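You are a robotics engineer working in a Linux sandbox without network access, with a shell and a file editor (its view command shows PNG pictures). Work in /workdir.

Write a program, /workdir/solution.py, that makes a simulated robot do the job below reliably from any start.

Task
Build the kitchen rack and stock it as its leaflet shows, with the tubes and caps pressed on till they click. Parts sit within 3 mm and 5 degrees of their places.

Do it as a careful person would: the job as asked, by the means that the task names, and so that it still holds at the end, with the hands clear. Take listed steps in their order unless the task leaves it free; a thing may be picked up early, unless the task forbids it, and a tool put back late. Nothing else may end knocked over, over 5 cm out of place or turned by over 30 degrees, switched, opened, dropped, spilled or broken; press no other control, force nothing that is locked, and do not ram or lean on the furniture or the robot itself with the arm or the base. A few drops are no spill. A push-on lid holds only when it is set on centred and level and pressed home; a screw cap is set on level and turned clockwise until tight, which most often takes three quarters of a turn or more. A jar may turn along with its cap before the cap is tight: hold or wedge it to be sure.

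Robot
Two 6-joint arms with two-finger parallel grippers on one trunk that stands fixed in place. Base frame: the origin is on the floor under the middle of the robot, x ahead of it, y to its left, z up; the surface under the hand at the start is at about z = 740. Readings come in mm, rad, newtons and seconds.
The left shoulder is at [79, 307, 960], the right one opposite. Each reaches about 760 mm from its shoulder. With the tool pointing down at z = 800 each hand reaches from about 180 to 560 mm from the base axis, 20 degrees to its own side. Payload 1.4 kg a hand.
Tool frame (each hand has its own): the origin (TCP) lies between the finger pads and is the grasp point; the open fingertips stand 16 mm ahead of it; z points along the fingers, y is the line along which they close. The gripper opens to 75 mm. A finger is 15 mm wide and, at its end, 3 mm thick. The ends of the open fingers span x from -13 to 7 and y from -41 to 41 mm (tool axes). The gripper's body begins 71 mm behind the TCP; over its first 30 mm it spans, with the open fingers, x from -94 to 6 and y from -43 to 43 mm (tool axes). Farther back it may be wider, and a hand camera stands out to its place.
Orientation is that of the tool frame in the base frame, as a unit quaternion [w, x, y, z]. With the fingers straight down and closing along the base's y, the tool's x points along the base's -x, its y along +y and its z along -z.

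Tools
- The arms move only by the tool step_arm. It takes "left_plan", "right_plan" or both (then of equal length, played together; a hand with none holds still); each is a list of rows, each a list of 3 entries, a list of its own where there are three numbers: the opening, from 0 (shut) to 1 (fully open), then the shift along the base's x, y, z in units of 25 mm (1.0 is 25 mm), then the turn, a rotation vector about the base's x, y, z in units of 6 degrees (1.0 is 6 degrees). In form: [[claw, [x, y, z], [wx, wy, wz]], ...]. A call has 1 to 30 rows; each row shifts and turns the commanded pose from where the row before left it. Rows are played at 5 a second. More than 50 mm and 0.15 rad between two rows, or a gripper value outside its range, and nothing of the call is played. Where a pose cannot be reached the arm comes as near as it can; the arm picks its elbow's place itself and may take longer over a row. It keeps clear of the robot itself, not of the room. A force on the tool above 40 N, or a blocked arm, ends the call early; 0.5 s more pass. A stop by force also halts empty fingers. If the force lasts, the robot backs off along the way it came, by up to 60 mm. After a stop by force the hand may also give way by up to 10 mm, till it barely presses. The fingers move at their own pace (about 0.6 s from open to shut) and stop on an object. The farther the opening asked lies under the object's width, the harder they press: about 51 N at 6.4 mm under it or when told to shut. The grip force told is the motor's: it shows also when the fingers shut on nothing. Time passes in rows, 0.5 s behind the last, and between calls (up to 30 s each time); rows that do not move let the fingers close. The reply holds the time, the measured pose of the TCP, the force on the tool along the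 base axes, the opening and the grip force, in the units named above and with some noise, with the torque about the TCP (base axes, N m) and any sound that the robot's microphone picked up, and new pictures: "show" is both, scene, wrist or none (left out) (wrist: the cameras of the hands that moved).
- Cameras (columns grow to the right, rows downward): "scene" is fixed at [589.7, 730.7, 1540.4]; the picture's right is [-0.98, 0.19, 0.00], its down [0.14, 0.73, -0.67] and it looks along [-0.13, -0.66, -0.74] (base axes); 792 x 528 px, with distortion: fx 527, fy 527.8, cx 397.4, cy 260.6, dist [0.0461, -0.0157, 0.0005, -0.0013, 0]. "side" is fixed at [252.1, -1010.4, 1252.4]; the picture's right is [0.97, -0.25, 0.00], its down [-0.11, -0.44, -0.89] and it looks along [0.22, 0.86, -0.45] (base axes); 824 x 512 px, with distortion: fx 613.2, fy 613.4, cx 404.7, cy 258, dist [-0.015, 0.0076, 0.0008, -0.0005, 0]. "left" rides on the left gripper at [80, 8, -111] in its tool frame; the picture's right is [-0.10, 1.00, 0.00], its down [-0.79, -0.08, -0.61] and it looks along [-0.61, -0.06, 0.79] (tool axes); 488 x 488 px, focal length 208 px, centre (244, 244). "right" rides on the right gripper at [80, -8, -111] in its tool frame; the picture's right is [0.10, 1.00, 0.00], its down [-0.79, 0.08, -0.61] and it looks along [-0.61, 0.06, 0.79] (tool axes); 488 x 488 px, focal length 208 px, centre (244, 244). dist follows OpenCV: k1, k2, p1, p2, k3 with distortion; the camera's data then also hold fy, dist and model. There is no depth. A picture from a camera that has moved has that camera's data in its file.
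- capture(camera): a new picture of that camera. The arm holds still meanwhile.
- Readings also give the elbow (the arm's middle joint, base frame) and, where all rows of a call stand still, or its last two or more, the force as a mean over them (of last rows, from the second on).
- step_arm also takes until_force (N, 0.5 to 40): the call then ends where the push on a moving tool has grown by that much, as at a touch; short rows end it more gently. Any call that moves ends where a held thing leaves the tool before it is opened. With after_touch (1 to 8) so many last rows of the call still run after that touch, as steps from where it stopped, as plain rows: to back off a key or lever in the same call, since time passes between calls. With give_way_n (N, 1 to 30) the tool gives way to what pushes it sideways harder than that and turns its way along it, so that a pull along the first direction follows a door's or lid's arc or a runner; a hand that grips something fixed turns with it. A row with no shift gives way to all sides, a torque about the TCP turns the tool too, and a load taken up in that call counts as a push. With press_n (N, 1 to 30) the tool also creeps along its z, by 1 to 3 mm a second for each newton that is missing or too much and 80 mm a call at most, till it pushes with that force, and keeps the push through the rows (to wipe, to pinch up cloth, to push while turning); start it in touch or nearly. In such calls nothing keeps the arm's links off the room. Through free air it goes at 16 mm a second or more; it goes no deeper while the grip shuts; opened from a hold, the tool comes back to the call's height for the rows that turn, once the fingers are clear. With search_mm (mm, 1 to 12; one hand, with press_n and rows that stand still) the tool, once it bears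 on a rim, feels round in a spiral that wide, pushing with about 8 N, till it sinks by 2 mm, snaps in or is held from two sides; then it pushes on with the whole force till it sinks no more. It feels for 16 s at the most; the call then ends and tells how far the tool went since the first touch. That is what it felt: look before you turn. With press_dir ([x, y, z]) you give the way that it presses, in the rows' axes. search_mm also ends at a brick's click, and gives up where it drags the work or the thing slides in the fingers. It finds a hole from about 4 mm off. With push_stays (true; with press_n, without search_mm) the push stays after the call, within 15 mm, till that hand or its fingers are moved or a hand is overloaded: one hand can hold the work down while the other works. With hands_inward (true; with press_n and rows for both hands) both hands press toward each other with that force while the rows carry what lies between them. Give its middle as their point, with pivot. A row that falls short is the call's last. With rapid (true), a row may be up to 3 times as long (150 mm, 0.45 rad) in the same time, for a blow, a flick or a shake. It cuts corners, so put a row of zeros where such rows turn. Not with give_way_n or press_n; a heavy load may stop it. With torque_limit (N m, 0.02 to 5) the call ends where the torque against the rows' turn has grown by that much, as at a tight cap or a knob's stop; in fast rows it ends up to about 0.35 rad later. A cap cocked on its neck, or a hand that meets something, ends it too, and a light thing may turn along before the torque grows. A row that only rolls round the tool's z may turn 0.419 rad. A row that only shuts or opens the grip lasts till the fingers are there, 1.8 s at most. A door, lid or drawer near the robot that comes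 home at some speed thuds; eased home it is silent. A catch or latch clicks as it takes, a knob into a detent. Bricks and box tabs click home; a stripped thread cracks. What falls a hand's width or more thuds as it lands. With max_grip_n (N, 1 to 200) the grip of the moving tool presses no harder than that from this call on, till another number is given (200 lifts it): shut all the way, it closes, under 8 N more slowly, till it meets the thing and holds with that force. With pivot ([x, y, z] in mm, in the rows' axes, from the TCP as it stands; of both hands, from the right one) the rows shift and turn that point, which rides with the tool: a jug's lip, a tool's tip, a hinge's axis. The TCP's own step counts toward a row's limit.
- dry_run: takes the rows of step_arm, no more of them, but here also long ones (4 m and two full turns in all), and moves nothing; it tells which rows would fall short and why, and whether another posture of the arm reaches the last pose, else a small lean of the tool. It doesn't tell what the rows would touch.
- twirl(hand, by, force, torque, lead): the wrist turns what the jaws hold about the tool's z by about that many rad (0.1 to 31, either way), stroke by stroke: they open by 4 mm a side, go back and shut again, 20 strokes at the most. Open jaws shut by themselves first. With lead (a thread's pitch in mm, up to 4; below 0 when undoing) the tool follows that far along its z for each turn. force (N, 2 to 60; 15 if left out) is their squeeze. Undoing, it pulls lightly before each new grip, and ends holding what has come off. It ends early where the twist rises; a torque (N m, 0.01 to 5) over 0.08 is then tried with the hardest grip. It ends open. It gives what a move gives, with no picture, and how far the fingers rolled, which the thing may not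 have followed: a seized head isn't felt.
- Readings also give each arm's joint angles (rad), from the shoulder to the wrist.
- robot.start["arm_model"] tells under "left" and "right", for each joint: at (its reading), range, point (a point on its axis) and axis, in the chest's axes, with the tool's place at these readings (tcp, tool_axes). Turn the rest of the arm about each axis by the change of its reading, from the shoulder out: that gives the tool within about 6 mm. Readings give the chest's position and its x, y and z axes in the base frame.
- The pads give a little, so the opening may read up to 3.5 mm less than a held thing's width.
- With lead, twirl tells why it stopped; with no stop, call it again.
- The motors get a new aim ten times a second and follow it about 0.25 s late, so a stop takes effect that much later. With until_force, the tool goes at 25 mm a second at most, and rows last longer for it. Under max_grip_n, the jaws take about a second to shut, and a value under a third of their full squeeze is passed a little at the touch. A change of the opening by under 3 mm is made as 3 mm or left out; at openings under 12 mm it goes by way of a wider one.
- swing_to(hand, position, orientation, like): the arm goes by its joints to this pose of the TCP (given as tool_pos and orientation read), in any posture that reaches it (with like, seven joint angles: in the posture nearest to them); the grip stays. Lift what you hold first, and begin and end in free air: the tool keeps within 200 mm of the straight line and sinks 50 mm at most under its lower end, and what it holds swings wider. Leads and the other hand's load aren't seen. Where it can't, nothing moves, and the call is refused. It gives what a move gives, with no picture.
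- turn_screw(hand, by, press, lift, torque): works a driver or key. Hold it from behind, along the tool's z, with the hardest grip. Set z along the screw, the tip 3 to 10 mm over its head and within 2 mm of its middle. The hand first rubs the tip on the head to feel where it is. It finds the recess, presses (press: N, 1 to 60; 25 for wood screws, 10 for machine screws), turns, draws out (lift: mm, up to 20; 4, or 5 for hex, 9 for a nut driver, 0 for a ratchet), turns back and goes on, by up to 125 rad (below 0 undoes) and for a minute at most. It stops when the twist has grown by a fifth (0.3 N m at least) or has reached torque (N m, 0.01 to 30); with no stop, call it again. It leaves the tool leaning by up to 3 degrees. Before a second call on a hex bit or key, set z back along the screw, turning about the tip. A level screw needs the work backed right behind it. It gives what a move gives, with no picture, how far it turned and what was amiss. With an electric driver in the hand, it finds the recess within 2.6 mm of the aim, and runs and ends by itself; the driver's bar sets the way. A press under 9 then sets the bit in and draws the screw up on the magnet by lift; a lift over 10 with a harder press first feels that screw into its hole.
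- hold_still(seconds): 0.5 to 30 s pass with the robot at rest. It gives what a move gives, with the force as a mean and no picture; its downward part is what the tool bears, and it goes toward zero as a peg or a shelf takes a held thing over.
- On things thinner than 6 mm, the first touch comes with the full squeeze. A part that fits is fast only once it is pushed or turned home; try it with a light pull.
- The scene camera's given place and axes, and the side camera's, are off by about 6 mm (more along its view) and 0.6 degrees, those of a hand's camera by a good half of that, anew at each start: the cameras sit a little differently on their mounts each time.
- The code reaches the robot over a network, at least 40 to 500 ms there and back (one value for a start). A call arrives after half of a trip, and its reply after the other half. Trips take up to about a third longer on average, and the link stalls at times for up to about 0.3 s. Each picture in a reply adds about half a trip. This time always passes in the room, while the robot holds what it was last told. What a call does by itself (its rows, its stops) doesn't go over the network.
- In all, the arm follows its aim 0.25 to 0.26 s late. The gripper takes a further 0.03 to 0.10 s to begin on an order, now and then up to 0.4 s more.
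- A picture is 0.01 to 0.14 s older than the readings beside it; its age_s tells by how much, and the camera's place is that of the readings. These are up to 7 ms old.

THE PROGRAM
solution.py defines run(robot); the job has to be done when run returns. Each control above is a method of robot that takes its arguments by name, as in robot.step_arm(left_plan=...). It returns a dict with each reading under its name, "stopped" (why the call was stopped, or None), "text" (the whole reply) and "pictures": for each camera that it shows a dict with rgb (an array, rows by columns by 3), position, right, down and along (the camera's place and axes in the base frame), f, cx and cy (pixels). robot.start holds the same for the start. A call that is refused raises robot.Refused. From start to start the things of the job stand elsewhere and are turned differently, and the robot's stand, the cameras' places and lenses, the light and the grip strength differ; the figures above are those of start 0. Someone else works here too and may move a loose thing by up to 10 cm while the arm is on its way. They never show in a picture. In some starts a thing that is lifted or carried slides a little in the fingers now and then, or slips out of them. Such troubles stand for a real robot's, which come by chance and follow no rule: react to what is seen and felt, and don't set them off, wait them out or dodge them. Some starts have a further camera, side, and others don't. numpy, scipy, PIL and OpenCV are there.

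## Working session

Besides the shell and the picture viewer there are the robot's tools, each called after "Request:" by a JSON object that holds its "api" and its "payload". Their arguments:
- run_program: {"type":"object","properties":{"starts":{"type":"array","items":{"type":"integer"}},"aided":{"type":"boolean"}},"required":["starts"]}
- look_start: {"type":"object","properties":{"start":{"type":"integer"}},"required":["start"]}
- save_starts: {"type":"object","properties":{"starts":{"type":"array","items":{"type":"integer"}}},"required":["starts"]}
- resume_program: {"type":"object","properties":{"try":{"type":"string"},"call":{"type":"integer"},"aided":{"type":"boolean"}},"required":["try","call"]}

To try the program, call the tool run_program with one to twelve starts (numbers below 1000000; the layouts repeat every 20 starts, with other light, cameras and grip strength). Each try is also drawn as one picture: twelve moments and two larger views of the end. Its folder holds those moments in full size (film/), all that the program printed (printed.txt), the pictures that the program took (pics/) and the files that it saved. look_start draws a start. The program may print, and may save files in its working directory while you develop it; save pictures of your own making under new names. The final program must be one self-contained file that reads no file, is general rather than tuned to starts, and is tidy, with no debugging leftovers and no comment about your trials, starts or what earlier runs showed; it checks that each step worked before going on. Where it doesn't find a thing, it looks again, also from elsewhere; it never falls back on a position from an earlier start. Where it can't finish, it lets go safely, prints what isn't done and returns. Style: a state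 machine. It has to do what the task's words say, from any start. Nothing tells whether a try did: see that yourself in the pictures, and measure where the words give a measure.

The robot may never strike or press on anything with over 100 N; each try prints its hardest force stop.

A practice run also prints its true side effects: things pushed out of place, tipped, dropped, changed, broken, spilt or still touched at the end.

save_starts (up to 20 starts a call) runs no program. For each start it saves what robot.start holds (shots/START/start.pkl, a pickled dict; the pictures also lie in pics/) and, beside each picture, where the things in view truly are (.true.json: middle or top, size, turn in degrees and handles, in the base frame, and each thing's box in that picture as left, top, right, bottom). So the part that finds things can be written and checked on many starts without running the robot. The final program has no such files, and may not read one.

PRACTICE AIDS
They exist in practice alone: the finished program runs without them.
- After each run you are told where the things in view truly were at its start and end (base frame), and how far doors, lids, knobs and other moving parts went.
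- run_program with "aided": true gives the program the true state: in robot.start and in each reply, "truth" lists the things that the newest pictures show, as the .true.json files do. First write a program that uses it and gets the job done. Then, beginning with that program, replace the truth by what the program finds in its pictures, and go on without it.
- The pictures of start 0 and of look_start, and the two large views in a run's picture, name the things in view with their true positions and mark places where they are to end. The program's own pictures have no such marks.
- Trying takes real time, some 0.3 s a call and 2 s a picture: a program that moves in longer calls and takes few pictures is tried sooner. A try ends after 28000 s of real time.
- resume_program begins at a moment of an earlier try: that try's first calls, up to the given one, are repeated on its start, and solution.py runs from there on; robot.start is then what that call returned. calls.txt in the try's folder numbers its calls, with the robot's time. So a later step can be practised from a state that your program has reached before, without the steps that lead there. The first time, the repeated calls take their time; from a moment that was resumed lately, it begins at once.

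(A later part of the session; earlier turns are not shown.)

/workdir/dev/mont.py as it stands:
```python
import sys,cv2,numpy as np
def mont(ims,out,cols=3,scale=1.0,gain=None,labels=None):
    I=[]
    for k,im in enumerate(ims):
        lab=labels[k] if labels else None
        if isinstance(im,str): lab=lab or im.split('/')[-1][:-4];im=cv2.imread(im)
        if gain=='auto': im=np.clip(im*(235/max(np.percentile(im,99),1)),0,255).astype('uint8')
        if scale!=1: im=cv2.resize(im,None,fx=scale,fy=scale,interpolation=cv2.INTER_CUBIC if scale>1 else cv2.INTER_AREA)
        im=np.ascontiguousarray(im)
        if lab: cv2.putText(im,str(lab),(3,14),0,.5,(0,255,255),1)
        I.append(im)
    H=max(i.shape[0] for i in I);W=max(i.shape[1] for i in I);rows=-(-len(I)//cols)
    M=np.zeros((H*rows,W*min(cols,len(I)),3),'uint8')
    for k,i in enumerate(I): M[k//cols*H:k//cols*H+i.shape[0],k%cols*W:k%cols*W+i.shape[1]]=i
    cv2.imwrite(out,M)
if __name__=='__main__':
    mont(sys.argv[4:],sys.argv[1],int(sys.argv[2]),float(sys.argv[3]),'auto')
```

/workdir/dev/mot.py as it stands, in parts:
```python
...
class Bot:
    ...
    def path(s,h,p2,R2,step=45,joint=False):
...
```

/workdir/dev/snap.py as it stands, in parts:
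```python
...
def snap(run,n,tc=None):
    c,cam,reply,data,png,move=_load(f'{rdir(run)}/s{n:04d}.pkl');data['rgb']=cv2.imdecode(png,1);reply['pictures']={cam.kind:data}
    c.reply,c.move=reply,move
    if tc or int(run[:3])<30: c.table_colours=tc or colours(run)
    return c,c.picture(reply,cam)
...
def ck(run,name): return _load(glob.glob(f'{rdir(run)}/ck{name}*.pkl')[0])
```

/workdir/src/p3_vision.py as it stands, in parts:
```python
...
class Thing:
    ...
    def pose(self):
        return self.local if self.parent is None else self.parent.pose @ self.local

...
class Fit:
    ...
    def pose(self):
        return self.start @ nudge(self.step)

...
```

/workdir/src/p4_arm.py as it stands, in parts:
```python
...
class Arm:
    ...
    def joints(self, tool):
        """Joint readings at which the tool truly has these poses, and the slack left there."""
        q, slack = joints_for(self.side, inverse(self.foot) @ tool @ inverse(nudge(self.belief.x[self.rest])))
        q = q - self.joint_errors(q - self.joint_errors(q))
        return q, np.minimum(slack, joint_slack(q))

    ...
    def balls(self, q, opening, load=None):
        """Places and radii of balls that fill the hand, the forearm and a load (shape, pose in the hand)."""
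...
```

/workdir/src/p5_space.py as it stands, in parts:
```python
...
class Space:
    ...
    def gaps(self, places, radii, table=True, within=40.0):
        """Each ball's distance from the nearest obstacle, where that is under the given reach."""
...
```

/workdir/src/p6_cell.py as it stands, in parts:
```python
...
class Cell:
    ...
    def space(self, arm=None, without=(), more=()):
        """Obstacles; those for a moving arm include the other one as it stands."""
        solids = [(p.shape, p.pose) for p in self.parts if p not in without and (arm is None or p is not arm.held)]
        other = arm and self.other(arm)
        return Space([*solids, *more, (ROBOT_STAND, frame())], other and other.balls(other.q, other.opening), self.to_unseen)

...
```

```bash
cd /workdir; cat src/p8_skills.py; cat dev/trace.py; cat dev/ev.sh dev/ed.py dev/snap.py
```

```text
# ---------------------------------------------------------------- handling the parts

BETWEEN_PADS = np.array([1, 0, 1, 0, 1, 0])
IN_HAND = np.array([1.0, 0.25, 1.0, 0.4 * DEG, 1.0 * DEG, 0.4 * DEG])
SLIDE = np.array([4.0, 0.2, 4.0, 0.5 * DEG, 5 * DEG, 0.5 * DEG])
RACK_SLIP = spread(8, 0, 0, 5)
BOX_GRIP, FULL_GRIP = 14, 200
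PRESS_FORCES = (16, 21, 26, 30, 34, 38, 42, 46, 52, 58)


class Handler(Scout):
    """Takes, carries, fits and tows parts, and checks each time that it worked."""

    def __init__(self, robot):
        super().__init__(robot)
        self.way_back, self.astray = None, None

    def approach(self, arm, pose, **options):
        if self.glide(arm, pose, **options)["stopped"]:
            raise Trouble(f"the {arm.name} hand met something")

    def confirm(self, arm, part):
        """Looks whether a part and its neighbours still lie where they did, and measures them."""
        picture, kind, before = self.look(arm), part.kind, part.place
        near = [p for p in self.loose if norm(p.place - part.place) < p.shape.radius + part.shape.radius + 90]
        seen = {p: self.review(picture, p) for p in sorted(near, key=lambda p: (p.shape.shiny, -p.shape.radius))}
        if part not in seen:
            seen[part] = self.measure(picture, part)
        if seen[part] is False or not set(seen) <= set(self.parts) or part.kind != kind or norm(part.place - before) > 20:
            raise Trouble(f"things have moved around the {kind}")
        return seen[part]

    def holds(self, arm):
        width = GRIPS[arm.held.kind].width
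        return max(width - 4.5, 1.0) < arm.opening < width + 3.5

    def take(self, move):
        """Grips a part and lifts it."""
        arm, part, grip = move.arm, move.part, GRIPS[move.part.kind].poses[move.grip]
        self.park(self.other(arm))
        self.travel(arm, moved(part.pose @ move.hold, Z * HOVER), move.opening)
        part.loosen(lying_doubt(part.kind, part.pose, 3, 3))
        seen = self.confirm(arm, part)
        self.approach(arm, moved(part.pose @ move.hold, Z * 22))
        if not (self.confirm(arm, part) or seen):
            part.sightings = 1
            raise Trouble(f"the {part.kind} can't be made out")
        tool = part.pose @ move.hold
        self.approach(arm, tool)
        self.settle(arm, tool)
        gentle = family(part.kind) == "box"
        self.play(arm, claw=0, hold=7 if gentle else 3, max_grip_n=BOX_GRIP if gentle else FULL_GRIP)
        doubt = adjoint(inverse(arm.pose)) @ (part.jacobian() - arm.jacobian())
        self.belief.replace(part.at, adjoint(grip) @ (doubt * BETWEEN_PADS[:, None]))
        part.local, part.parent = nudge(twist_of(inverse(arm.pose) @ tool) * BETWEEN_PADS) @ inverse(grip), arm
        part.loosen(IN_HAND, grip)
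        arm.held, self.way_back = part, move._replace(goal=part.pose, turn=frame(), release=move.opening, tray=None)
        if not self.holds(arm):
            raise Trouble(f"the grip on the {part.kind} failed")
        self.approach(arm, moved(arm.pose, Z * HOVER), step=10)
        self.watch(move, [])

    def watch(self, move, marks):
        """Measures the held part, which may have slid, and the things that it is guided by."""
        arm, part = move.arm, move.part
        picture = self.look(arm)
        if not self.holds(arm):
            raise Trouble(f"the {part.kind} slipped out")
        self.measure(picture, part, SLIDE, GRIPS[part.kind].poses[move.grip])
        return [self.measure(picture, mark, RACK_SLIP if mark is move.tray else None) for mark in marks]

    def marks(self, move):
        """The parts of the rack that show where a move is to end."""
        if move.tray is None:
            return []
        below = [] if move.tray.parent is None else [move.tray.parent]
        return [move.tray] + below + [p for p in self.carried_by(move.tray) if p is not move.part]

    def over(self, move, height):
        """The tool's pose with the held part this far above its goal."""
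        goal = move.goal if move.tray is None else move.tray.pose @ shift(*move.place)
        return moved(goal @ move.turn @ inverse(move.part.local), Z * height)

    def miss(self, move):
        """The way from its goal to the held part."""
        return (move.part.pose - self.over(move, 0) @ move.part.local)[:3, 3]

    def bring(self, move):
        """Carries the held part to just above its goal, and lines it up there by sight."""
        self.travel(move.arm, self.over(move, HOVER))
        self.watch(move, self.marks(move))
        if move.tray is not None:
            self.line_up(move)

    def line_up(self, move):
        """Always comes from above, in short steps, since the hand strays whenever its joints turn round."""
        arm, low = move.arm, 6 if family(move.part.kind) == "box" else 16
        for _ in range(3):
            seen = []
            for steps in (16, 10), (6, 3):
                for above in steps:
                    self.approach(arm, self.over(move, low + above))
                seen += self.watch(move, self.marks(move))
            if not any(seen):
                self.astray = move.tray
                raise Trouble("the rack is not where it stood")
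            if norm(self.miss(move)[:2]) < 2.5:
                break
        for above in np.linspace(1.5, 0, 5):
            self.approach(arm, self.over(move, low + above), hold=2)
            if norm(self.miss(move)[:2]) < 0.8:
                break

    def slide_in(self, move, heights):
        """Lowers the held part by short steps, each aimed anew; False if it lands on the top of a peg or tube."""
        arm, free = move.arm, move.arm.force[2]
        for height in heights:
            self.approach(arm, self.over(move, height), hold=2)
            if self.miss(move)[2] > max(7, height + 2) and (arm.force[2] > free + 9 or height < 7):
                return False
        return True

    def pushing(self, arm, command, point, force):
        """The command that adds a downward force at a point of the tool."""
        return link_frames(arm.side, bearing_down(arm.side, joints_for(arm.side, command)[0], point, force))[-1]

    def press_on(self, move):
        """Slides a tube or cap over its peg and presses harder and harder till it clicks."""
        arm = move.arm
        self.sounds.clear()
        on_the_peg = self.slide_in(move, (14, 12, 9, 5, 2))
        light = arm.command if on_the_peg else arm.reading
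        for force in PRESS_FORCES * on_the_peg:
            push = blend(arm.command, self.pushing(arm, light, move.part.local[:3, 3], force), 2)
            too_far = norm((push[-1] - arm.reading)[:3, 3]) > MOST_LEAD
            if self.clicked() or self.miss(move)[2] > 7 or too_far or not self.reaches(arm, push):
                break
            self.play(arm, push, hold=2)
        self.play(arm, blend(arm.command, light, 3), hold=2)
        self.rack.loosen(spread(1.5, 0.1, 0.02, 0.7))
        if self.clicked() and self.miss(move)[2] > 3:
            self.approach(arm, self.over(move, 0), hold=1)
        return self.clicked()

    def clicked(self):
        return "snap" in "".join(self.sounds)

    def lower(self, move):
        """Lowers a tray or a box, or a small part that goes on the table, till it rests."""
        if move.tray is None:
            self.approach(move.arm, self.over(move, 12))
            self.settle(move.arm, self.over(move, 12), 2.0)
            self.approach(move.arm, self.over(move, -1), step=6, hold=2)
        elif not self.slide_in(move, (13, 11, 8, 4, -1) if family(move.part.kind) == "shelf" else (4, 2, -1)):
            return False
        return self.miss(move)[2] < 5

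    def release(self, move):
        """Lets go of the part at its goal, draws back and looks whether it is there."""
        arm, part = move.arm, move.part
        self.play(arm, claw=move.release, hold=3, max_grip_n=FULL_GRIP)
        arm.held = None
        if move.tray is None:
            part.put(move.goal @ move.turn, lying_doubt(part.kind, move.goal @ move.turn, 4, 3))
        else:
            doubt = {"box": spread(2, 0.2, 0.05, 1.5), "shelf": spread(0.7, 2, 1, 0.4)}.get(family(part.kind), spread(0.3, 0.7, 0.4, 0.01))
            part.put(shift(*move.place) @ move.turn, doubt, move.tray)
        self.approach(arm, moved(arm.pose, Z * HOVER))
        picture = self.look(arm)
        if move.tray is None:
            self.review(picture, part)
        for thing in self.marks(move) + [part] * (move.tray is not None):
            self.measure(picture, thing, RACK_SLIP if thing is move.tray else None)

    def in_place(self, move):
        """Whether a part that was let go on the rack sits well within what the task allows."""
        miss = twist_of(inverse(shift(*move.place) @ move.turn) @ move.part.local)
        return clicks(move.part.kind) or (norm(miss[:2]) < 2.0 and abs(miss[2]) < 3 and norm(miss[3:]) < 3 * DEG)

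    def set_down(self, arm):
        """Lowers what a hand holds right where it is, and lets go."""
        lowest = apply(arm.held.pose, arm.held.shape.corners)[:, 2].min()
        self.glide(arm, moved(arm.pose, Z * (TABLE_Z - lowest)), step=6, until_force=12)
        self.play(arm, claw=arm.opening + 16, hold=3)
        arm.held = None
        self.glide(arm, moved(arm.pose, Z * HOVER))

    def free_hand(self, arm):
        """Draws a hand up and away after a trouble; what it holds goes back to where it lay."""
        self.play(arm, hold=2)
        if arm.held is not None and not self.holds(arm):
            self.lose(arm.held)
            arm.held = None
            self.play(arm, claw=max(self.way_back.release, arm.opening + 10), hold=3, max_grip_n=FULL_GRIP)
        arm.command = arm.reading
        if self.space(arm).gaps(*arm.balls(arm.q, arm.opening, arm.load)).min() < 5:
            self.glide(arm, moved(arm.pose, Z * 35))
        if arm.held is not None:
            self.bring(self.way_back)
            self.lower(self.way_back)
            self.release(self.way_back)

    def drag(self, tow):
        """Hooks the shut fingers behind a box's far edge and draws it closer."""
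        arm, box = tow.arm, tow.box
        self.park(self.other(arm))
        self.travel(arm, moved(box.pose @ tow.hook, Z * 30), 0)
        box.loosen(lying_doubt(box.kind, box.pose, 3, 3))
        self.confirm(arm, box)
        self.approach(arm, moved(box.pose @ tow.hook, Z * 10))
        self.confirm(arm, box)
        self.approach(arm, box.pose @ tow.hook, hold=1)
        start, count = arm.command, int(norm(tow.way) / 6) + 1
        way = tow.way + unit(tow.way) * 6
        rows = [self.pushing(arm, moved(start, way * k / count), FINGERTIP_POINT, 2) for k in range(count + 1)]
        self.play(arm, rows, hold=1)
        self.play(arm, [moved(start, way - unit(way) * 4 + Z * up) for up in (5, 20, 45)])
        box.put(tow.swept[-1], lying_doubt(box.kind, box.pose, 10, 6))
        self.review(self.look(arm), box)


# ================= DEV TRACE
import sys,os,pickle,time,traceback,io
np.set_printoptions(precision=1,suppress=True,linewidth=220)
_NAME={'base':'rack base','beige shelf':'rack shelf','orange shelf':'rack shelf','cap':'corner cap','blue box':'food bag box','pink box':'glove box','yellow box':'baking paper box'}
class _Spy:
    def __init__(s,r): s.r=r;s.start=s.last=r.start;s.Refused=r.Refused;s.n=0;s.npic=0
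    def __getattr__(s,k):
        f=getattr(s.r,k)
        def g(**kw):
            s.n+=1;r=f(**kw)
            if k=='dry_run':
                if 'fall short' in r['text']: print(f'   ?? #{s.n} dry',r['text'][:200])
                return r
            s.last=r
            x=' / '.join(l for l in r['text'].split('\n') if not l.startswith(('left_','right_','chest','t:','left joints','right joints','truth','heard','stops so far')) and l.strip())[:300]
            if x: print(f'   ?? #{s.n}',x)
            if r.get('stopped') or r.get('heard'): print(f'   !! #{s.n} t{r["t"]}',r.get('stopped') or '',r.get('heard') or '')
            return r
        return g
def _truth(c,t):
    mid=apply(t.pose,t.shape.middle[None])[0]
    T=[x for x in c.robot.last.get('truth',[]) if x['name']==_NAME.get(t.kind,t.kind)]
    x=min(T,key=lambda x:norm(np.array(x['centre'])-mid),default=None)
    if x is None or norm(x['centre']-mid)>120: return ''
    return f"T{(x['centre']-mid).round().astype(int)}"+(f"y{(x['yaw']-heading(t.pose[:3,0])/DEG+90)%180-90:.0f}" if t.shape.radius>60 else '')+f"t{x['tilt']}/{np.degrees(np.arccos(np.clip(t.pose[2,2],-1,1))):.0f}"
_S=dict(fits=[],pic=None,c=None)
def _flush():
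    pic,F,c=_S['pic'],_S['fits'],_S['c']
    if pic is None: return
    rgb=pic.rgb;im=cv2.resize(np.clip((rgb[...,::-1]/max(np.percentile(rgb,99),1))**.8*240,0,255).astype('uint8'),None,fx=2,fy=2,interpolation=cv2.INTER_CUBIC)
    for f in F:
        if not len(f.outline.points): continue
        uv=f.outline.pixels(f.pose);met=getattr(f,'met',np.zeros(len(uv)))
        if len(met)!=len(uv): met=np.zeros(len(uv))
        for u,b,m in zip(uv,f.outline.border,met): cv2.circle(im,tuple(np.int32(np.clip((u+.5)*2-.5,-99,2000)*16)),15,((0,255,0) if b else (255,255,0)) if m>.4 else (0,0,255),-1,cv2.LINE_AA,4)
    cv2.imwrite(f'v{pic.n:04d}.jpg',im,[cv2.IMWRITE_JPEG_QUALITY,85])
    txt=[f"{f.kind[:8]}{'' if f.acc else ' NO'} q{f.quality:.2f} n{f.count:.0f} s{f.surprise:.1f}{getattr(f,'v','')} {f.step[:3]}{np.degrees(f.step[3:])} {f.tr}" for f in F if f.count and f.kind!='probe']
    if _S.get('state') in('look_around','find_parts'): txt=[t.split(' [')[0] for t in txt if ' NO' in t]
    print(f'  look #{pic.n} {pic.camera.kind[0]}',' | '.join(txt));_S['pic']=None;_S['fits']=[]
def _patch():
    fi,fa,pi,pl=Fit.__init__,Fit.accept,Cell.picture,Cell.play
    def init(s,picture,thing,*a,**k):
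        fi(s,picture,thing,*a,**k);s.acc=False;s.kind=thing.kind;s.tr=_truth(_S['c'],thing) if _S['c'] and thing.kind in SHAPES else ''
        if picture is _S['pic'] and thing.kind!='probe': _S['fits'].append(s)
    def acc(s):
        fa(s);s.acc=True;s.tr=_truth(_S['c'],s.thing) if _S['c'] and s.thing.kind in SHAPES else ''
    def pic(s,reply,camera):
        _flush()
        with open(f's{s.robot.n:04d}.pkl','wb') as o: _P(o).dump((s,camera,{k:v for k,v in reply.items() if k!='pictures'},{k:v for k,v in reply['pictures'][camera.kind].items() if k!='rgb'},cv2.imencode('.png',reply['pictures'][camera.kind]['rgb'])[1],getattr(_S.get('job'),'move',None)))
        p=pi(s,reply,camera);p.n=s.robot.n;_S.update(pic=p,c=s);return p
    def play(s,arm,commands=(),*a,**k):
        _flush();r=pl(s,arm,commands,*a,**k)
        if _S.get('state') in('fit','tow') or 'claw' in k:
            m=_S['job'].move;miss=''
            if arm.held is not None and hasattr(m,'turn'):
                G=s.over(m,0)@m.part.local;miss=f'miss {(m.part.pose-G)[:3,3]} {np.degrees(twist_of(m.part.pose@inverse(G))[3:])}'
            print(f"    #{s.robot.n} t{r['t']} {miss} lead {(arm.command-arm.reading)[:3,3]} F{arm.force} w{arm.opening} g{r[arm.name+'_grasp_force']}")
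        return r
    Fit.__init__,Fit.accept,Cell.picture,Cell.play=init,acc,pic,play
    ju=Colours.judge
    def judge(s,pose):
        v=ju(s,pose)
        if _S['fits'] and _S['fits'][-1].outline.shape is s.shape and not hasattr(_S['fits'][-1],'v'): _S['fits'][-1].v=f' f{v.filled:.2f} v{v.in_view:.2f}'
        return v
    Colours.judge=judge
    st=Job.step
    def step(s,state):
        _flush();_S.update(state=state.__name__,job=s,c=s.cell);R=s.cell.robot
        if state.__name__ in('choose','take','bring','fit','tow','find_parts','recover','finish','release','check'): _save(s,state.__name__,f'ck{R.n:04d}_{state.__name__}.pkl')
        m=s.move;d=''
        if state.__name__=='take':
            P=m.part.pose@m.hold;Q=m.goal@m.turn@GRIPS[m.part.kind].poses[m.grip]
            d=f"{m.part.kind} {m.arm.name} cost {m.cost:.1f} from {m.part.place} to {m.goal[:3,3]} {m.tray.kind if m.tray else 'table'} grip {m.grip} at {GRIPS[m.part.kind].points[m.grip]} open {m.opening}/{m.release} z {P[:3,2].round(2).tolist()} -> z {Q[:3,2].round(2).tolist()} x {Q[:3,0].round(2).tolist()} slack {m.arm.joints(P)[1]:.0f} {m.arm.joints(Q)[1]:.0f}"
        if state.__name__=='tow': d=f"{m.box.kind} {m.arm.name} {m.box.place} way {m.way} z {(m.box.pose@m.hook)[:3,2].round(2).tolist()}"
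        print(f"== #{R.n} t{R.last['t']} {state.__name__} {d}")
        r=st(s,state);_flush();return r
    Job.step=step
class _P(pickle.Pickler):
    def persistent_id(s,o):
        if isinstance(o,_Spy): return 'robot'
        if isinstance(o,Shape):
            for k,v in SHAPES.items():
                if v is o: return 'S'+k
        if isinstance(o,type) and globals().get(o.__name__) is o and o.__module__==Job.__module__: return 'C'+o.__name__
def _save(job,state,f):
    with open(f,'wb') as o: _P(o).dump((job,state,job.cell.robot.n))
def _load(f,robot):
    class U(pickle.Unpickler):
        def persistent_load(s,p): return robot if p=='robot' else SHAPES[p[1:]] if p[0]=='S' else globals()[p[1:]]
    return U(open(f,'rb')).load()
def run(robot):
    out=sys.stdout;sys.stdout=open('log.txt','w',buffering=1);R=_Spy(robot);_patch();t0=time.process_time()
    try:
        if robot.start['t']>1:
            job,state,R.n=_load(open('/workdir/dev/resume.txt').read().strip(),R)
            for a in job.cell.arms: a.read(robot.start)
            state=getattr(job,state)
            while state is not None: state=job.step(state)
        else: Job(R).run()
    except BaseException: traceback.print_exc(file=sys.stdout)
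    _flush();print('END t',R.last['t'],'calls',R.n,'cpu',round(time.process_time()-t0))
    L=open('log.txt').read().split('\n');print('\n'.join([l[:150] for l in L if l and l[0] not in ' ='][-8:]),file=out)
#!/bin/bash
# events: ev.sh 026_21 [from to]
grep -v 'stops so far\|^  look\|^    #\|== .* \(choose\|bring\|fit\|release\|recover\|find_parts\) $' /workdir/runs/${1/_/_start}/log.txt | awk -v a=${2:-0} -v b=${3:-99999} '{ if (match($0,/#[0-9]+/)) n=substr($0,RSTART+1,RLENGTH-1)+0; if (n>=a && n<=b) print }' | sed -E 's/ +/ /g; s/ t[0-9.]+//; s/ at \[.*(open [0-9./]+).*slack/ \1 sl/; s/\.[0-9]+//g; s/\[ /[/g; s/\.? ?\]/]/g; s/^== //; s/ take / /; s/\. / /g' | grep -v '^ !! #[0-9]* snap$' | cut -c1-150 | head -${4:-45}
import glob
def sub(f,a,b,n=1):
    f=glob.glob(f'/workdir/src/{f}_*.py')[0] if '/' not in f else f
    s=open(f).read(); assert a in s,(f,a); assert n==0 or s.count(a)==1,(f,a,s.count(a)); open(f,'w').write(s.replace(a,b))
def func(f,name,text):
    """replace def/class block"""
    import re
    f=glob.glob(f'/workdir/src/{f}_*.py')[0];L=open(f).read().split('\n')
    I=[i for i,l in enumerate(L) if re.match(rf'\s*(def|class) {name}\b',l)];assert len(I)==1,(name,I);i=I[0];ind=len(L[i])-len(L[i].lstrip());j=i+1
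    while j<len(L) and (not L[j].strip() or len(L[j])-len(L[j].lstrip())>ind): j+=1
    while not L[j-1].strip(): j-=1
    if not text.strip():
        while L[i-1].strip().startswith('@'): i-=1
        while not L[i-1].strip(): i-=1
    L[i:j]=text.strip('\n').split('\n') if text.strip() else [];open(f,'w').write('\n'.join(L))
from core import *
import core,types
class _Dummy: pass
def _load(f):
    class U(pickle.Unpickler):
        def persistent_load(s,p): return None if p=='robot' else SHAPES[p[1:]] if p[0]=='S' else getattr(core,p[1:])
    return U(open(f,'rb')).load()
def rdir(run): return '/workdir/runs/'+run.replace('_','_start')
@functools.cache
def colours(run):
    o={}
    for n in snaps(run)[1::-1]:
        c,p=snap(run,n,dict(left=USUAL_TABLE,right=USUAL_TABLE));o[p.camera.kind]=p.true_table_colour(p.camera.parent.fingers)
    return o
def snap(run,n,tc=None):
    c,cam,reply,data,png,move=_load(f'{rdir(run)}/s{n:04d}.pkl');data['rgb']=cv2.imdecode(png,1);reply['pictures']={cam.kind:data}
    c.reply,c.move=reply,move
    if tc or int(run[:3])<30: c.table_colours=tc or colours(run)
    return c,c.picture(reply,cam)
def snaps(run): return sorted(int(f[-8:-4]) for f in glob.glob(rdir(run)+'/s[0-9]*.pkl'))
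def ck(run,name): return _load(glob.glob(f'{rdir(run)}/ck{name}*.pkl')[0])
```

```bash
cd /workdir; cat dev/core.py; cat dev/sim1.py; cat dev/vv.py; dev/ev.sh 029_28 0 9999 30; echo; dev/ev.sh 029_32 400 9999 25
```

```text
import glob
for _f in sorted(glob.glob('/workdir/src/p*.py')):
    exec(compile(open(_f).read(),_f,'exec'),globals())
import pickle,sys
sys.path.insert(0,'/workdir/dev')
from mont import mont
np.set_printoptions(precision=2,suppress=True,linewidth=170)
def bright(rgb): return np.clip((rgb[...,::-1]/max(np.percentile(rgb,99),1))**.8*240,0,255).astype('uint8')
def draw(pic,fits,sc=3,crop=True,pad=12):
    im=cv2.resize(bright(pic.rgb),None,fx=sc,fy=sc,interpolation=cv2.INTER_CUBIC);U=[]
    for F in fits:
        if not len(F.outline.points): continue
        uv=F.outline.pixels(F.pose);U.append(uv);met=getattr(F,'met',np.zeros(len(uv)))
        if len(met)!=len(uv): met=np.zeros(len(uv))
        for u,b,m in zip(uv,F.outline.border,met): cv2.circle(im,tuple(np.int32(((u+.5)*sc-.5)*16)),15,((0,255,0) if b else (255,255,0)) if m>.4 else (0,0,255),-1,cv2.LINE_AA,4)
    if crop and U:
        U=np.vstack(U);a=np.int32(np.maximum(U.min(0)-pad,0)*sc);b=np.int32((U.max(0)+pad)*sc);im=im[a[1]:b[1],a[0]:b[0]]
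    return np.ascontiguousarray(im)
from sim0 import *
def sim(s,seed):
    c=world(s);P=Planner(c);t=time.time();out=[f'{s}/{seed}:'];rng=np.random.default_rng(seed);n=0;when=rng.integers(0,14) if seed else -1;bad=0
    while P.next_step() and n<45:
        m=P.next_move();n+=1
        if m is None:
            out.append('NONE:'+P.next_step()[0]);bad+=1
            if bad>2: break
            continue
        if n==1: out.append(f'site {P.site[:2,3]} {heading(P.site[:3,0])/DEG:.0f}')
        if isinstance(m,Tow):
            H=m.box.pose@m.hook;out.append(f'TOW{m.box.kind[:2]}{m.arm.name[0].upper()}(sl{m.arm.joints(H)[1]:.0f} l{norm(m.way):.0f})');m.box.local=m.swept[-1];continue
        if n-1==when:
            for _ in range(200):
                a=rng.uniform(0,6.3);p=m.part;T=moved(p.pose,rng.uniform(60,100)*np.array([np.cos(a),np.sin(a),0]))
                if clearance(c.space(without=[p]),p.shape,T)>8 and on_grid(c.to_edge,T[None,:3,3])[0]>p.shape.radius and apply(T,p.shape.corners)[:,0].min()>210: p.local=T;out.append(f'*{p.kind[:2]}{T[:2,3].round()}');break
            continue
        if m.tray is None: m.part.local=m.goal;out.append(f'>{m.part.kind[:2]}{m.arm.name[0].upper()}{m.cost:.0f}')
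        else: m.part.local=shift(*m.place);m.part.parent=m.tray;h=(m.goal@m.turn@GRIPS[m.part.kind].poses[m.grip]@m.arm.camera.local)[2,3]-m.goal[2,3]-m.part.shape.low[2];out.append(f'{m.arm.name[0].upper()}{m.cost+m.goal[0,3]/100:.0f}'+(f'(h{h:.0f})' if h<25 and clicks(m.part.kind) else ''))
    cv2.imwrite(f'/tmp/sim{s:02d}.png',plot(c,s=s))
    print(*out,'OK' if not P.next_step() else 'FAILED',f'{time.time()-t:.0f}s',flush=True)
seed=int(sys.argv[1])
for s in map(int,sys.argv[2:]): sim(s,seed and seed+s)
import sys,cv2,glob,numpy as np
# usage: vv.py run_start n1 n2 ... [-s size] [-c x0,y0,x1,y1] [-w cols]
a=sys.argv[1:];o={}
for k in('-s','-c','-w'):
    if k in a: i=a.index(k);o[k]=a[i+1];del a[i:i+2]
ims=[];d=None
for x in a:
    if '_' in x: d=f'/workdir/runs/{x.replace("_","_start")}';continue
    im=cv2.imread(f'{d}/v{int(x):04d}.jpg')
    if im is None: print('no',x);continue
    if '-c' in o: x0,y0,x1,y1=map(int,o['-c'].split(','));im=im[y0:y1,x0:x1]
    s=int(o.get('-s',488));im=cv2.resize(im,(s,s*im.shape[0]//im.shape[1]),interpolation=cv2.INTER_AREA);cv2.putText(im,x,(4,16),0,.55,(255,0,255),2);ims.append(im)
w=int(o.get('-w',min(len(ims),3)))
while len(ims)%w: ims.append(ims[0]*0)
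cv2.imwrite('/tmp/v.png',np.vstack([np.hstack(ims[i:i+w]) for i in range(0,len(ims),w)]))
#0 look_around 
#20 cap right cost 4 from [362 51 739] to [296 -208 740] table grip 3 open 42/42 sl 45 99
#37 base right cost 0 from [526 -8 743] to [370 10 743] table grip 20 open 20/20 sl 50 44
#57 short tube left cost 9 from [307 128 751] to [320 416 750] table grip 12 open 55/40 sl 102 129
#76 short tube right cost 7 from [368 -107 751] to [416 -448 750] table grip 12 open 40/40 sl 110 168
#95 blue box left cost 9 from [529 155 739] to [320 320 740] table grip 9 open 75/75 sl 56 121
#116 tow yellow box left [675 124 739] way [-85 27 -0] z [0, -0, -0]
#125 yellow box right cost 18 from [588 152 739] to [368 -592 740] table grip 23 open 75/75 sl 7 85
#148 long tube left cost -3 from [521 460 750] to [467 65 803] base grip 0 open 40/40 sl 59 60
#187 long tube left cost -2 from [497 308 751] to [273 65 803] base grip 14 open 40/40 sl 185 105
#220 long tube left cost 1 from [282 217 750] to [467 -48 803] base grip 0 open 68/40 sl 116 31
choose: no way to bring a long tube
choose: no way to bring a long tube
choose: no way to bring a long tube
choose: no way to bring a long tube
choose: no way to bring a long tube
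choose: no way to bring a long tube
choose: no way to bring a long tube
choose: no way to bring a long tube
choose: no way to bring a long tube
choose: no way to bring a long tube
choose: no way to bring a long tube
choose: no way to bring a long tube
choose: no way to bring a long tube
choose: no way to bring a long tube
choose: no way to bring a long tube
choose: no way to bring a long tube
choose: no way to bring a long tube
choose: no way to bring a long tube
choose: no way to bring a long tube

#430 short tube right cost -3 from [427 -384 751] to [468 -60 895] beige shelf grip 15 open 40/40 sl 145 53
#468 short tube right cost -2 from [504 -304 750] to [298 84 895] beige shelf grip 15 open 40/40 sl 152 78
#522 short tube right cost 8 from [340 -102 751] to [276 -26 895] beige shelf grip 5 open 75/40 sl 158 50
#563 pink box right cost -3 from [317 -639 740] to [382 10 851] beige shelf grip 9 open 75/75 sl 118 68
#590 orange shelf right cost -3 from [535 -569 752] to [382 10 925] beige shelf grip 25 open 20/20 sl 45 86
#618 cap right cost -3 from [382 -197 740] to [467 -62 944] orange shelf grip 4 open 42/42 sl 132 82
#666 cap left cost -2 from [318 188 739] to [489 50 944] orange shelf grip 4 open 42/42 sl 67 49
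#709 cap left cost -1 from [665 248 739] to [298 86 944] orange shelf grip 5 open 42/42 sl 39 104
#751 cap right cost -0 from [413 -274 740] to [277 -25 943] orange shelf grip 4 open 42/42 sl 134 68
choose: no way to bring a yellow box
choose: no way to bring a yellow box
choose: no way to bring a yellow box
choose: no way to bring a yellow box
choose: no way to bring a yellow box
choose: no way to bring a yellow box
choose: no way to bring a yellow box
choose: no way to bring a yellow box
choose: no way to bring a yellow box
choose: no way to bring a yellow box
choose: no way to bring a yellow box
choose: no way to bring a yellow box
choose: no way to bring a yellow box
choose: no way to bring a yellow box
choose: no way to bring a yellow box
choose: no way to bring a yellow box
```

```bash
cd /workdir; dev/ev.sh 029_26 80 140 20; grep -n -A12 '== #9[0-9] .* take\|== #10[0-9] .* take' runs/029_start26/log.txt | cut -c1-330 | head -50; echo; dev/ev.sh 029_31 540 600 20
```

```text
#100 short tube right cost 15 from [617 -188 750] to [272 -160 750] table grip 6 open 55/40 sl 6 101
 ?? #105 stopped in row 3 (right hand): the force on the tool passed its limit at 40 N (the readings are from after the stop); the commanded pose is n
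 !! #105 stopped in row 3 (right hand): the force on the tool passed its limit at 40 N (the readings are from after the stop); the commanded pose is n
take: the right hand met something
 ?? #108 stopped in row 4 (right hand): the force on the tool passed its limit at 40 N (the readings are from after the stop); the commanded pose is n
 !! #108 stopped in row 4 (right hand): the force on the tool passed its limit at 40 N (the readings are from after the stop); the commanded pose is n
#108 short tube right cost 14 from [629 -185 750] to [272 -160 750] table grip 14 open 68/40 sl 34 35
take: things have moved around the short tube
#124 short tube right cost 4 from [618 -107 751] to [272 -160 750] table grip 14 open 40/40 sl 25 34
71:== #100 t223.4 take short tube right cost 15.3 from [ 617.9 -188.6  750.8] to [ 272.  -160.   750.9] table grip 6 at [0. 0. 0.] open 55.0/40.0 z [0.14, -0.22, -0.97] -> z [-0.22, -0.14, -0.97] x [-0.81, -0.53, 0.26] slack 6 101
72-  look #104 r orange s q0.51 n35 s2.6 [ 3.5 -6.1  0.5][ 0.2 -0.   1. ] T[5 5 0]y1t0/0 | orange s NO q0.84 n33 s2.9 f0.52 v0.08 [  1.9 -13.5   5.4][-0.9 -0.  -0.2] T[6 5 0]y1t0/0 | short tu q0.65 n56 s4.0 [  0.4 -12.6  -1. ][ 0.6 -0.1 -0.1] T[-6 81  0]t90/90 | short tu NO q0.62 n55 s1.2 f0.66 v1.00 [  0.1 -12.7  -1.1][ 0.3 -0.
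73-   ?? #105 stopped in row 3 (right hand): the force on the tool passed its limit at 40 N (the readings are from after the stop); the commanded pose is now the measured one
74-   !! #105 t238.8 stopped in row 3 (right hand): the force on the tool passed its limit at 40 N (the readings are from after the stop); the commanded pose is now the measured one 
75-take: the right hand met something
76-== #105 t238.8 recover 
77-   ?? #108 stopped in row 4 (right hand): the force on the tool passed its limit at 40 N (the readings are from after the stop); the commanded pose is now the measured one
78-   !! #108 t242.4 stopped in row 4 (right hand): the force on the tool passed its limit at 40 N (the readings are from after the stop); the commanded pose is now the measured one 
79-== #108 t242.4 find_parts 
80-== #108 t242.4 choose 
81:== #108 t242.4 take short tube right cost 14.5 from [ 629.8 -185.8  750.8] to [ 272.  -160.   750.9] table grip 14 at [0. 0. 0.] open 68.0/40.0 z [0.47, -0.44, -0.77] -> z [0.24, 0.6, -0.77] x [-0.28, -0.71, -0.64] slack 34 35
82-take: things have moved around the short tube
83-  look #112 r orange s NO q0.17 n138 s3.4 [-1.   1.9 -0.5][ 0.7 -0.1 -0.9] T[ -5 -91   0]y0t0/0 | orange s NO q0.40 n131 s3.2 f0.32 v0.84 [-19.5  25.    0.7][-0.1 -0.1  1.8] T[ -5 -91   0]y0t0/0 | short tu NO q0.10 n72 s1.0 [-0.8  1.2 -0.3][-1.4  0.1 -0. ] T[-6 81  0]t90/90 | short tu NO q0.25 n73 s6.0 f0.05 v1.00 [  0.4  52.
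84-== #112 t253.6 recover 
85-== #115 t257.8 find_parts 
86-  look #118 r orange s NO q0.09 n160 s0.6 | orange s NO q0.37 n152 s4.4 f0.44 v1.00
87-  look #120 r 
88-  look #122 r 
89-  look #124 r short tu NO q0.58 n54 s0.4 f0.72 v1.00 | short tu NO q0.59 n50 s2.5
90-== #124 t280.1 choose 
91-== #124 t280.1 take short tube right cost 4.5 from [ 618.1 -107.5  751. ] to [ 272.  -160.   750.9] table grip 14 at [0. 0. 0.] open 40.0/40.0 z [0.53, -0.36, -0.77] -> z [0.24, 0.6, -0.77] x [-0.28, -0.71, -0.64] slack 25 34
92-  look #127 r yellow b q0.72 n42 s3.3 f0.44 v0.08 [-3.5 -3.5 -0.5][-0.4  0.2 -0.8] T[3 2 0]y1t0/0 | short tu q0.61 n73 s0.4 f0.55 v1.00 [-0.1  0.9 -0. ][-0.3  0.1  0. ] T[6 3 0]t90/90 | short tu q0.72 n66 s1.5 f0.50 v1.00 [-0.3  0.9 -0.2][ 1. -0.  0.] T[ 44 105   0]t90/90
93-  look #129 r yellow b q0.66 n37 s2.6 f0.33 v0.05 [ 1.2 -0.2  2.1][ 0.  -0.3  0. ] T[3 2 0]y1t0/0 | short tu q0.67 n70 s0.8 f0.37 v1.00 [-0.4 -0.1 -0.1][-0.1 -0.   0.1] T[6 3 0]t90/90 | short tu q0.68 n63 s1.3 f0.38 v1.00 [-0.6  0.4  0.1][0.1 0.1 0.1] T[ 44 105   0]t90/90

#540 short tube right cost 4 from [483 -224 750] to [440 -472 750] table grip 11 open 40/40 sl 46 61
#558 pink box right cost 10 from [584 -193 739] to [320 -544 740] table grip 3 open 75/75 sl 12 94
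 ?? #562 stopped in row 4 (right hand): the force on the tool passed its limit at 40 N (the readings are from after the stop); the commanded pose is n
 !! #562 stopped in row 4 (right hand): the force on the tool passed its limit at 40 N (the readings are from after the stop); the commanded pose is n
take: the right hand met something
 ?? #565 stopped in row 5 (right hand): the force on the tool passed its limit at 40 N (the readings are from after the stop); the commanded pose is n
 !! #565 stopped in row 5 (right hand): the force on the tool passed its limit at 40 N (the readings are from after the stop); the commanded pose is n
#565 pink box right cost 22 from [592 -193 739] to [296 -568 740] table grip 14 open 75/75 sl 5 133
 ?? #567 right hand out of reach, approached as far as the arm can: row 5 (row 5: joint 4 at its end (1 is at the shoulder); short by 6 mm and 0 rad)
take: things have moved around the pink box
 ?? #571 stopped in row 4 (right hand): the force on the tool passed its limit at 40 N (the readings are from after the stop); the commanded pose is n
 !! #571 stopped in row 4 (right hand): the force on the tool passed its limit at 40 N (the readings are from after the stop); the commanded pose is n
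#579 short tube right cost -2 from [438 -472 750] to [307 -37 896] beige shelf grip 15 open 40/40 sl 120 110
```

```bash
cd /workdir; python3 dev/vv.py 029_26 104 112 029_31 561 567 -s 600 -w 2; grep -A8 '== #558 .* take' runs/029_start31/log.txt | cut -c1-420;  grep  '#56[2-9]\|#57[0-2]' runs/029_start31/log.txt | cut -c1-300; ls runs/029_start26 | grep -v '^[sv][0-9]\|^ck'; sed -n 100,112p runs/029_start26/calls.txt | cut -c1-250
```

```text
no 567
== #558 t929.1 take pink box right cost 10.8 from [ 584.7 -193.8  739.9] to [ 320. -544.  740.] table grip 3 at [ 0.  0. 22.] open 75.0/75.0 z [0.0, 0.21, -0.98] -> z [-0.15, 0.14, -0.98] x [-0.71, 0.67, 0.21] slack 12 94
  look #561 r orange s q0.73 n52 s2.5 f0.82 v0.61 [-0.1 -0.4  2.6][-0.7 -0.   0.1] T[ 9 15  0]y1t0/0 | pink box q0.95 n61 s2.7 f0.87 v1.00 [ 0.9 -7.8  0.7][ 0.  -0.2 -0.1] T[ 3 11  0]y1t0/0 | cap NO q0.81 n34 s7.0 [ 5.9  2.8 -2.8][-0.1 -0.1 -0.7] T[9 9 0]t0/0 | cap q0.78 n34 s1.0 f0.77 v0.94 [ 6.9  2.3 -0.7][-0.1 -0.  -0. ] T[1 8 0]t0/0
   ?? #562 stopped in row 4 (right hand): the force on the tool passed its limit at 40 N (the readings are from after the stop); the commanded pose is now the measured one
   !! #562 t938.8 stopped in row 4 (right hand): the force on the tool passed its limit at 40 N (the readings are from after the stop); the commanded pose is now the measured one 
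take: the right hand met something
== #562 t938.8 recover 
   ?? #565 stopped in row 5 (right hand): the force on the tool passed its limit at 40 N (the readings are from after the stop); the commanded pose is now the measured one
   !! #565 t943.3 stopped in row 5 (right hand): the force on the tool passed its limit at 40 N (the readings are from after the stop); the commanded pose is now the measured one 
== #565 t943.3 find_parts 
   ?? #562 stopped in row 4 (right hand): the force on the tool passed its limit at 40 N (the readings are from after the stop); the commanded pose is now the measured one
   !! #562 t938.8 stopped in row 4 (right hand): the force on the tool passed its limit at 40 N (the readings are from after the stop); the commanded pose is now the measured one 
== #562 t938.8 recover 
   ?? #565 stopped in row 5 (right hand): the force on the tool passed its limit at 40 N (the readings are from after the stop); the commanded pose is now the measured one
   !! #565 t943.3 stopped in row 5 (right hand): the force on the tool passed its limit at 40 N (the readings are from after the stop); the commanded pose is now the measured one 
== #565 t943.3 find_parts 
== #565 t943.3 choose 
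== #565 t943.3 take pink box right cost 22.8 from [ 592.1 -193.3  739.9] to [ 296. -568.  740.] table grip 14 at [-45.   0.  22.] open 75.0/75.0 z [0.01, 0.42, -0.91] -> z [0.41, -0.1, -0.91] x [-0.88, 0.21, -0.42] slack 5 133
   ?? #567 right hand out of reach, approached as far as the arm can: row 5 (row 5: joint 4 at its end (1 is at the shoulder); short by 6.0 mm and 0.0 rad)
  look #568 r orange s NO q0.09 n95 s0.9 [-0.4 -0.7 -0.7][-0.1  0.2 -0.3] T[ 9 15  0]y1t0/0 | orange s NO q0.10 n92 s4.8 f0.27 v0.81 [32.9  9.2  0. ][ -0.1  -0.1 -26.8] T[ 9 15  0]y1t0/0 | pink box NO q0.12 n97 s1.5 [ 0.2 -3.1 -0.5][ 0.2  0.1 -2.8] T[-7 11  0]y1t0/0 | pink box NO q0.24 n80 s4.2 f0.2
== #568 t953.0 recover 
   ?? #571 stopped in row 4 (right hand): the force on the tool passed its limit at 40 N (the readings are from after the stop); the commanded pose is now the measured one
   !! #571 t959.2 stopped in row 4 (right hand): the force on the tool passed its limit at 40 N (the readings are from after the stop); the commanded pose is now the measured one 
== #571 t959.2 find_parts 
calls.txt
film
film.png
log.txt
pics
printed.txt
solution.py
100 223.4 s step_arm
101 225.7 s step_arm
102 232.7 s step_arm
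103 236.0 s step_arm
104 237.0 s step_arm
105 238.8 s step_arm
106 239.8 s step_arm
107 240.8 s step_arm
108 242.4 s step_arm
109 244.9 s step_arm
110 251.7 s step_arm
111 252.7 s step_arm
112 253.6 s step_arm[ WARN:0@0.036] global loadsave.cpp:275 findDecoder imread_('/workdir/runs/029_start31/v0567.jpg'): can't open/read file: check file path/integrity
```

View /tmp/v.png

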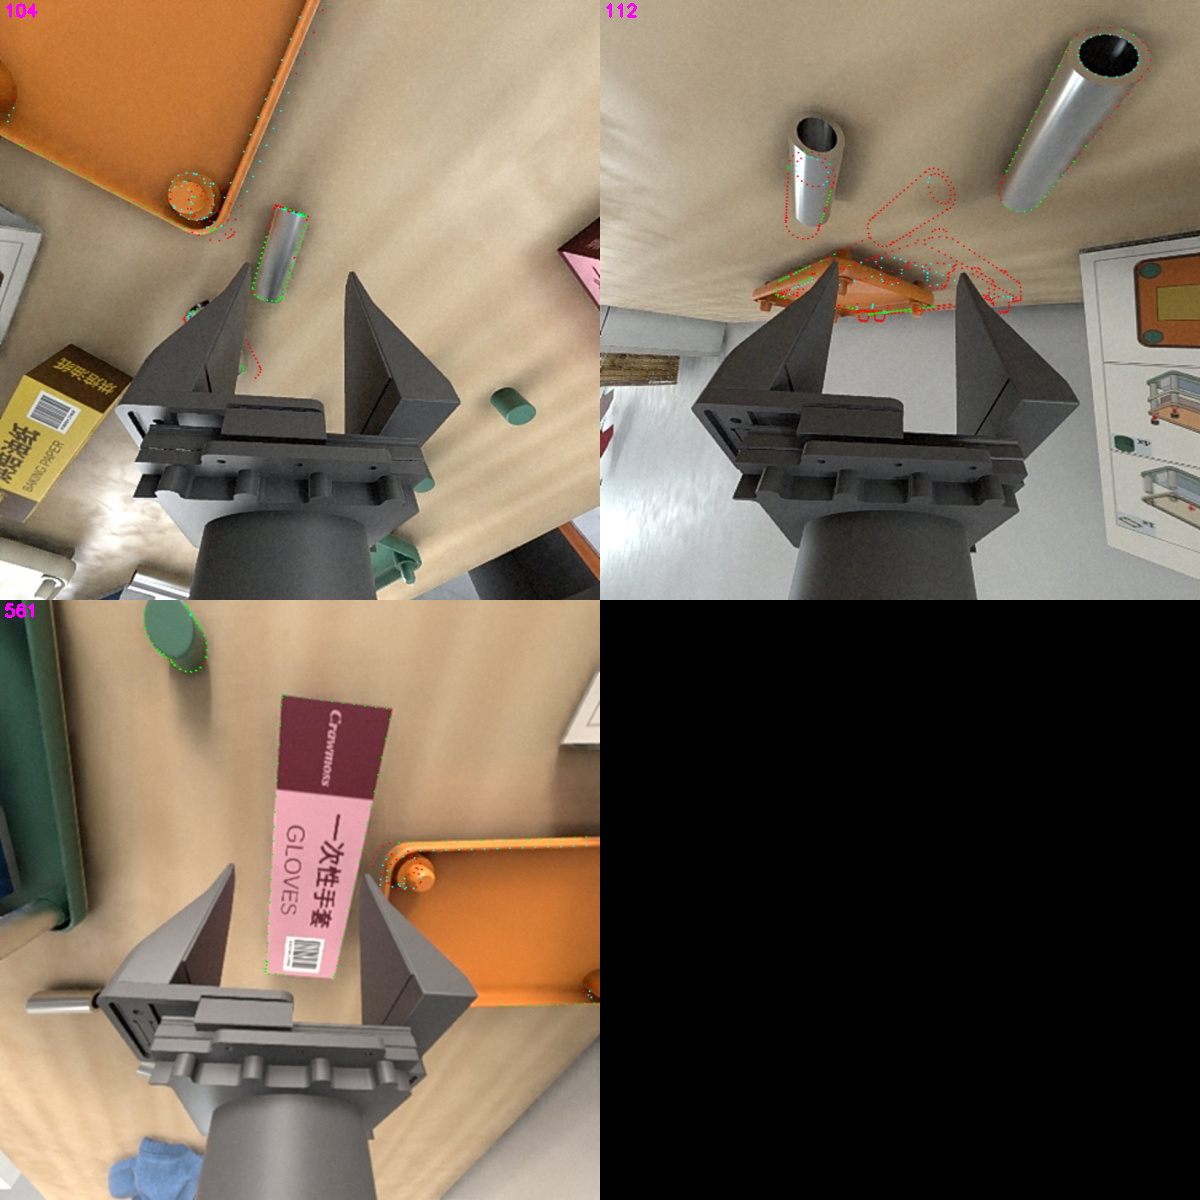

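```bash
cd /workdir/dev; cat > /tmp/a.py <<'E'
import sys;sys.path.insert(0,'/workdir/dev')
from snap import *
for run,ns,cks in (('029_26',[104,112],['0105_rec','0108_find']),('029_31',[561,568],['0562_rec','0565_find','0571_find'])):
    for n in ns:
        c,p=snap(run,n);a=c.arms[1];print(run,n,a.pose[:3,3],'F',a.force,'q',a.q,'slack',a.joints(a.pose)[1])
    for k in cks:
        j,s,n=ck(run,k);a=j.cell.arms[1];print(run,k,a.pose[:3,3],'F',a.force,'q',a.q,'slack',a.joints(a.pose)[1], j.cell.space(a).gaps(*a.balls(a.q,a.opening),table=False).min())
E
OMP_NUM_THREADS=1 python3 /tmp/a.py; cat ../runs/029_start26/printed.txt | head -20;  cat ../runs/029_start31/printed.txt | head
```

```text
029_26 104 [ 616.29 -184.5   801.69] F [-3.71 -2.48 -0.34] q [ 0.38  1.31  0.51  1.16  1.83 -1.84] slack 4.081227264114318
029_26 112 [ 618.92 -179.41  806.05] F [-2.09 -1.24  1.52] q [0.34 1.06 0.98 0.63 2.16 0.86] slack 32.61924702091994
029_26 0105_rec [ 611.85 -188.94  780.63] F [-5.6 -1.8 -3.2] q [ 0.37  1.35  0.5   1.15  1.84 -1.87] slack 3.657601497571477 4.771890744114626
029_26 0108_find [ 601.14 -192.82  782.01] F [ 0.6  0.5 -2.7] q [ 0.37  1.35  0.5   1.21  1.84 -1.87] slack 3.554789348172676 1.7289262524126603
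029_31 561 [ 582.75 -195.85  810.84] F [ 1.55 -0.5  -0.63] q [0.1  1.27 0.54 1.26 1.4  1.57] slack 5.264261480496373
029_31 568 [ 621.61 -242.88  843.62] F [-4.19 -0.09 -0.8 ] q [ 0.08  1.33  0.24  1.31  1.16 -1.56] slack 0.009724594679937582
029_31 0562_rec [ 587.86 -189.85  775.95] F [ 5.  -1.4 -2.2] q [0.1  1.38 0.46 1.24 1.37 1.59] slack 2.722295304377667 5.215881097650226
029_31 0565_find [ 587.04 -189.58  792.58] F [-10.   -0.4  -3.1] q [0.1  1.35 0.45 1.27 1.37 1.59] slack 2.6136319248422524 4.502888084366489
029_31 0571_find [ 586.86 -245.64  787.  ] F [ 6.2 -0.1 -1.2] q [ 0.08  1.31  0.49  1.25  1.14 -1.57] slack 3.5799147303848713 5.209325431462362
take: the right hand met something
take: things have moved around the short tube
The rack is built and stocked.
END t 1270.8 calls 785 cpu 103
take: things have moved around the cap
fit: the long tube does not go home
take: the right hand met something
take: things have moved around the pink box
The rack is built and stocked.
END t 1461.1 calls 916 cpu 100
```

```bash
cd /workdir/dev; cat sim0.py | cut -c1-260; ls ../runs/029_start28/ck*choose* | tail -4;  ls ../runs/029_start32/ck*choose* | tail -3
```

```text
from lab import *
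def world(s):
    class R: start=pickle.load(open(f'/workdir/shots/{s}/start.pkl','rb'))
    c=Scout(R);T=truth(s)
    def add(k,P): p=Part(c.belief,k,P);p.sightings=3;p.longness=3;c.parts.append(p)
    for t in T:
        if kind_of(t): add(kind_of(t),pose_of(t))
    b=part(c,'base')[0].place;rng=np.random.default_rng(s)
    for k in ('short tube','cap'):
        while 1:
            P=shift(rng.uniform(270,560),b[1]+rng.uniform(-420,0 if k!='cap' else 200))@spin(2,rng.uniform(0,3.14))@ways_to_lie(k)[0]
            if clearance(c.space(),SHAPES[k],P)>20: add(k,P);break
    G=TABLE_GRID;c.bare=1.*((G[...,1]<b[1]+560)&(G[...,1]>-650)&(G[...,0]<b[0]+420)&~((G[...,0]>max(b[0]+200,part(c,'yellow box')[0].place[0]+45))&(abs(G[...,1]-b[1])<215)));c.map_table()
    for a in c.arms: a.q=a.joints(a.berth)[0]
    return c
def plot(c,site=None,s=''):
    im=np.full((215,350,3),255,'uint8');px=lambda p:np.int32(np.c_[175-p[:,1]/4,(950-p[:,0])/4])
    for t in c.parts:
        H=cv2.convexHull(px(apply(t.pose,t.shape.corners)));cv2.fillConvexPoly(im,H,{'base':(60,160,60),'beige shelf':(170,200,210),'orange shelf':(40,130,240),'cap':(0,120,0),'blue box':(220,120,40),'pink box':(200,120,240),'yellow box':(0,210,230)}.get(t.kin
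    cv2.putText(im,str(s),(5,20),0,.6,(0,0,0));cv2.rectangle(im,(0,0),(349,214),(0,0,0));return im
if __name__=='__main__':
  for s in map(int,sys.argv[1:]):
    c=world(s);P=Planner(c);t=time.time();P.choose_site();out=[f'{s}: site {P.site[:2,3]} {heading(P.site[:3,0])/DEG:.0f}']
    def do(m,tag):
        if m is None or not np.isfinite(m.cost): out.append(tag+' FAIL');return False
        if m.tray is None: m.part.local=m.goal
        else: m.part.local=shift(*m.place);m.part.parent=m.tray
        out.append(f'{tag}{m.arm.name[0].upper()}{m.cost:.0f}');return True
    nm=lambda p:p.kind[:2]
    for p in P.in_the_way(SHAPES['base'],P.site[None],18): do(P.put_aside(p),'>'+nm(p))
    do(P.set_base(),'base')
    for p in sorted(P.awkward(),key=lambda p:p.shape.radius):
        m=P.put_aside(p)
        if m is None and 'box' in p.kind:
            w=P.tow(p)
            if w is None: out.append('TOW FAIL');continue
            for o in P.in_the_way(p.shape,w.swept,14):
                if o is not p: do(P.put_aside(o,[(p.shape,x) for x in w.swept[::3]]),'>>'+nm(o))
            H=p.pose@w.hook;out.append(f'tow{w.arm.name[0].upper()} t{np.degrees(np.arccos(-H[2,2])):.0f} sl{w.arm.joints(H)[1]:.0f} o{w.hook[0,3]:.0f} l{norm(w.way):.0f}');p.local=w.swept[-1]
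            if p not in P.awkward(): continue
            m=P.put_aside(p)
        do(m,f'+{nm(p)}({P.checked[p][1]:.0f})')
    cv2.imwrite(f'/tmp/sim{s:02d}.png',plot(c,s=s));out.append('|')
    while P.next_step():
        if not do(P.mount(),''): out.append(P.next_step()[0]);break
    print(*out,f'{time.time()-t:.0f}s',flush=True)
../runs/029_start28/ck0324_choose.pkl
../runs/029_start28/ck0326_choose.pkl
../runs/029_start28/ck0328_choose.pkl
../runs/029_start28/ck0330_choose.pkl
../runs/029_start32/ck0832_choose.pkl
../runs/029_start32/ck0834_choose.pkl
../runs/029_start32/ck0836_choose.pkl
```

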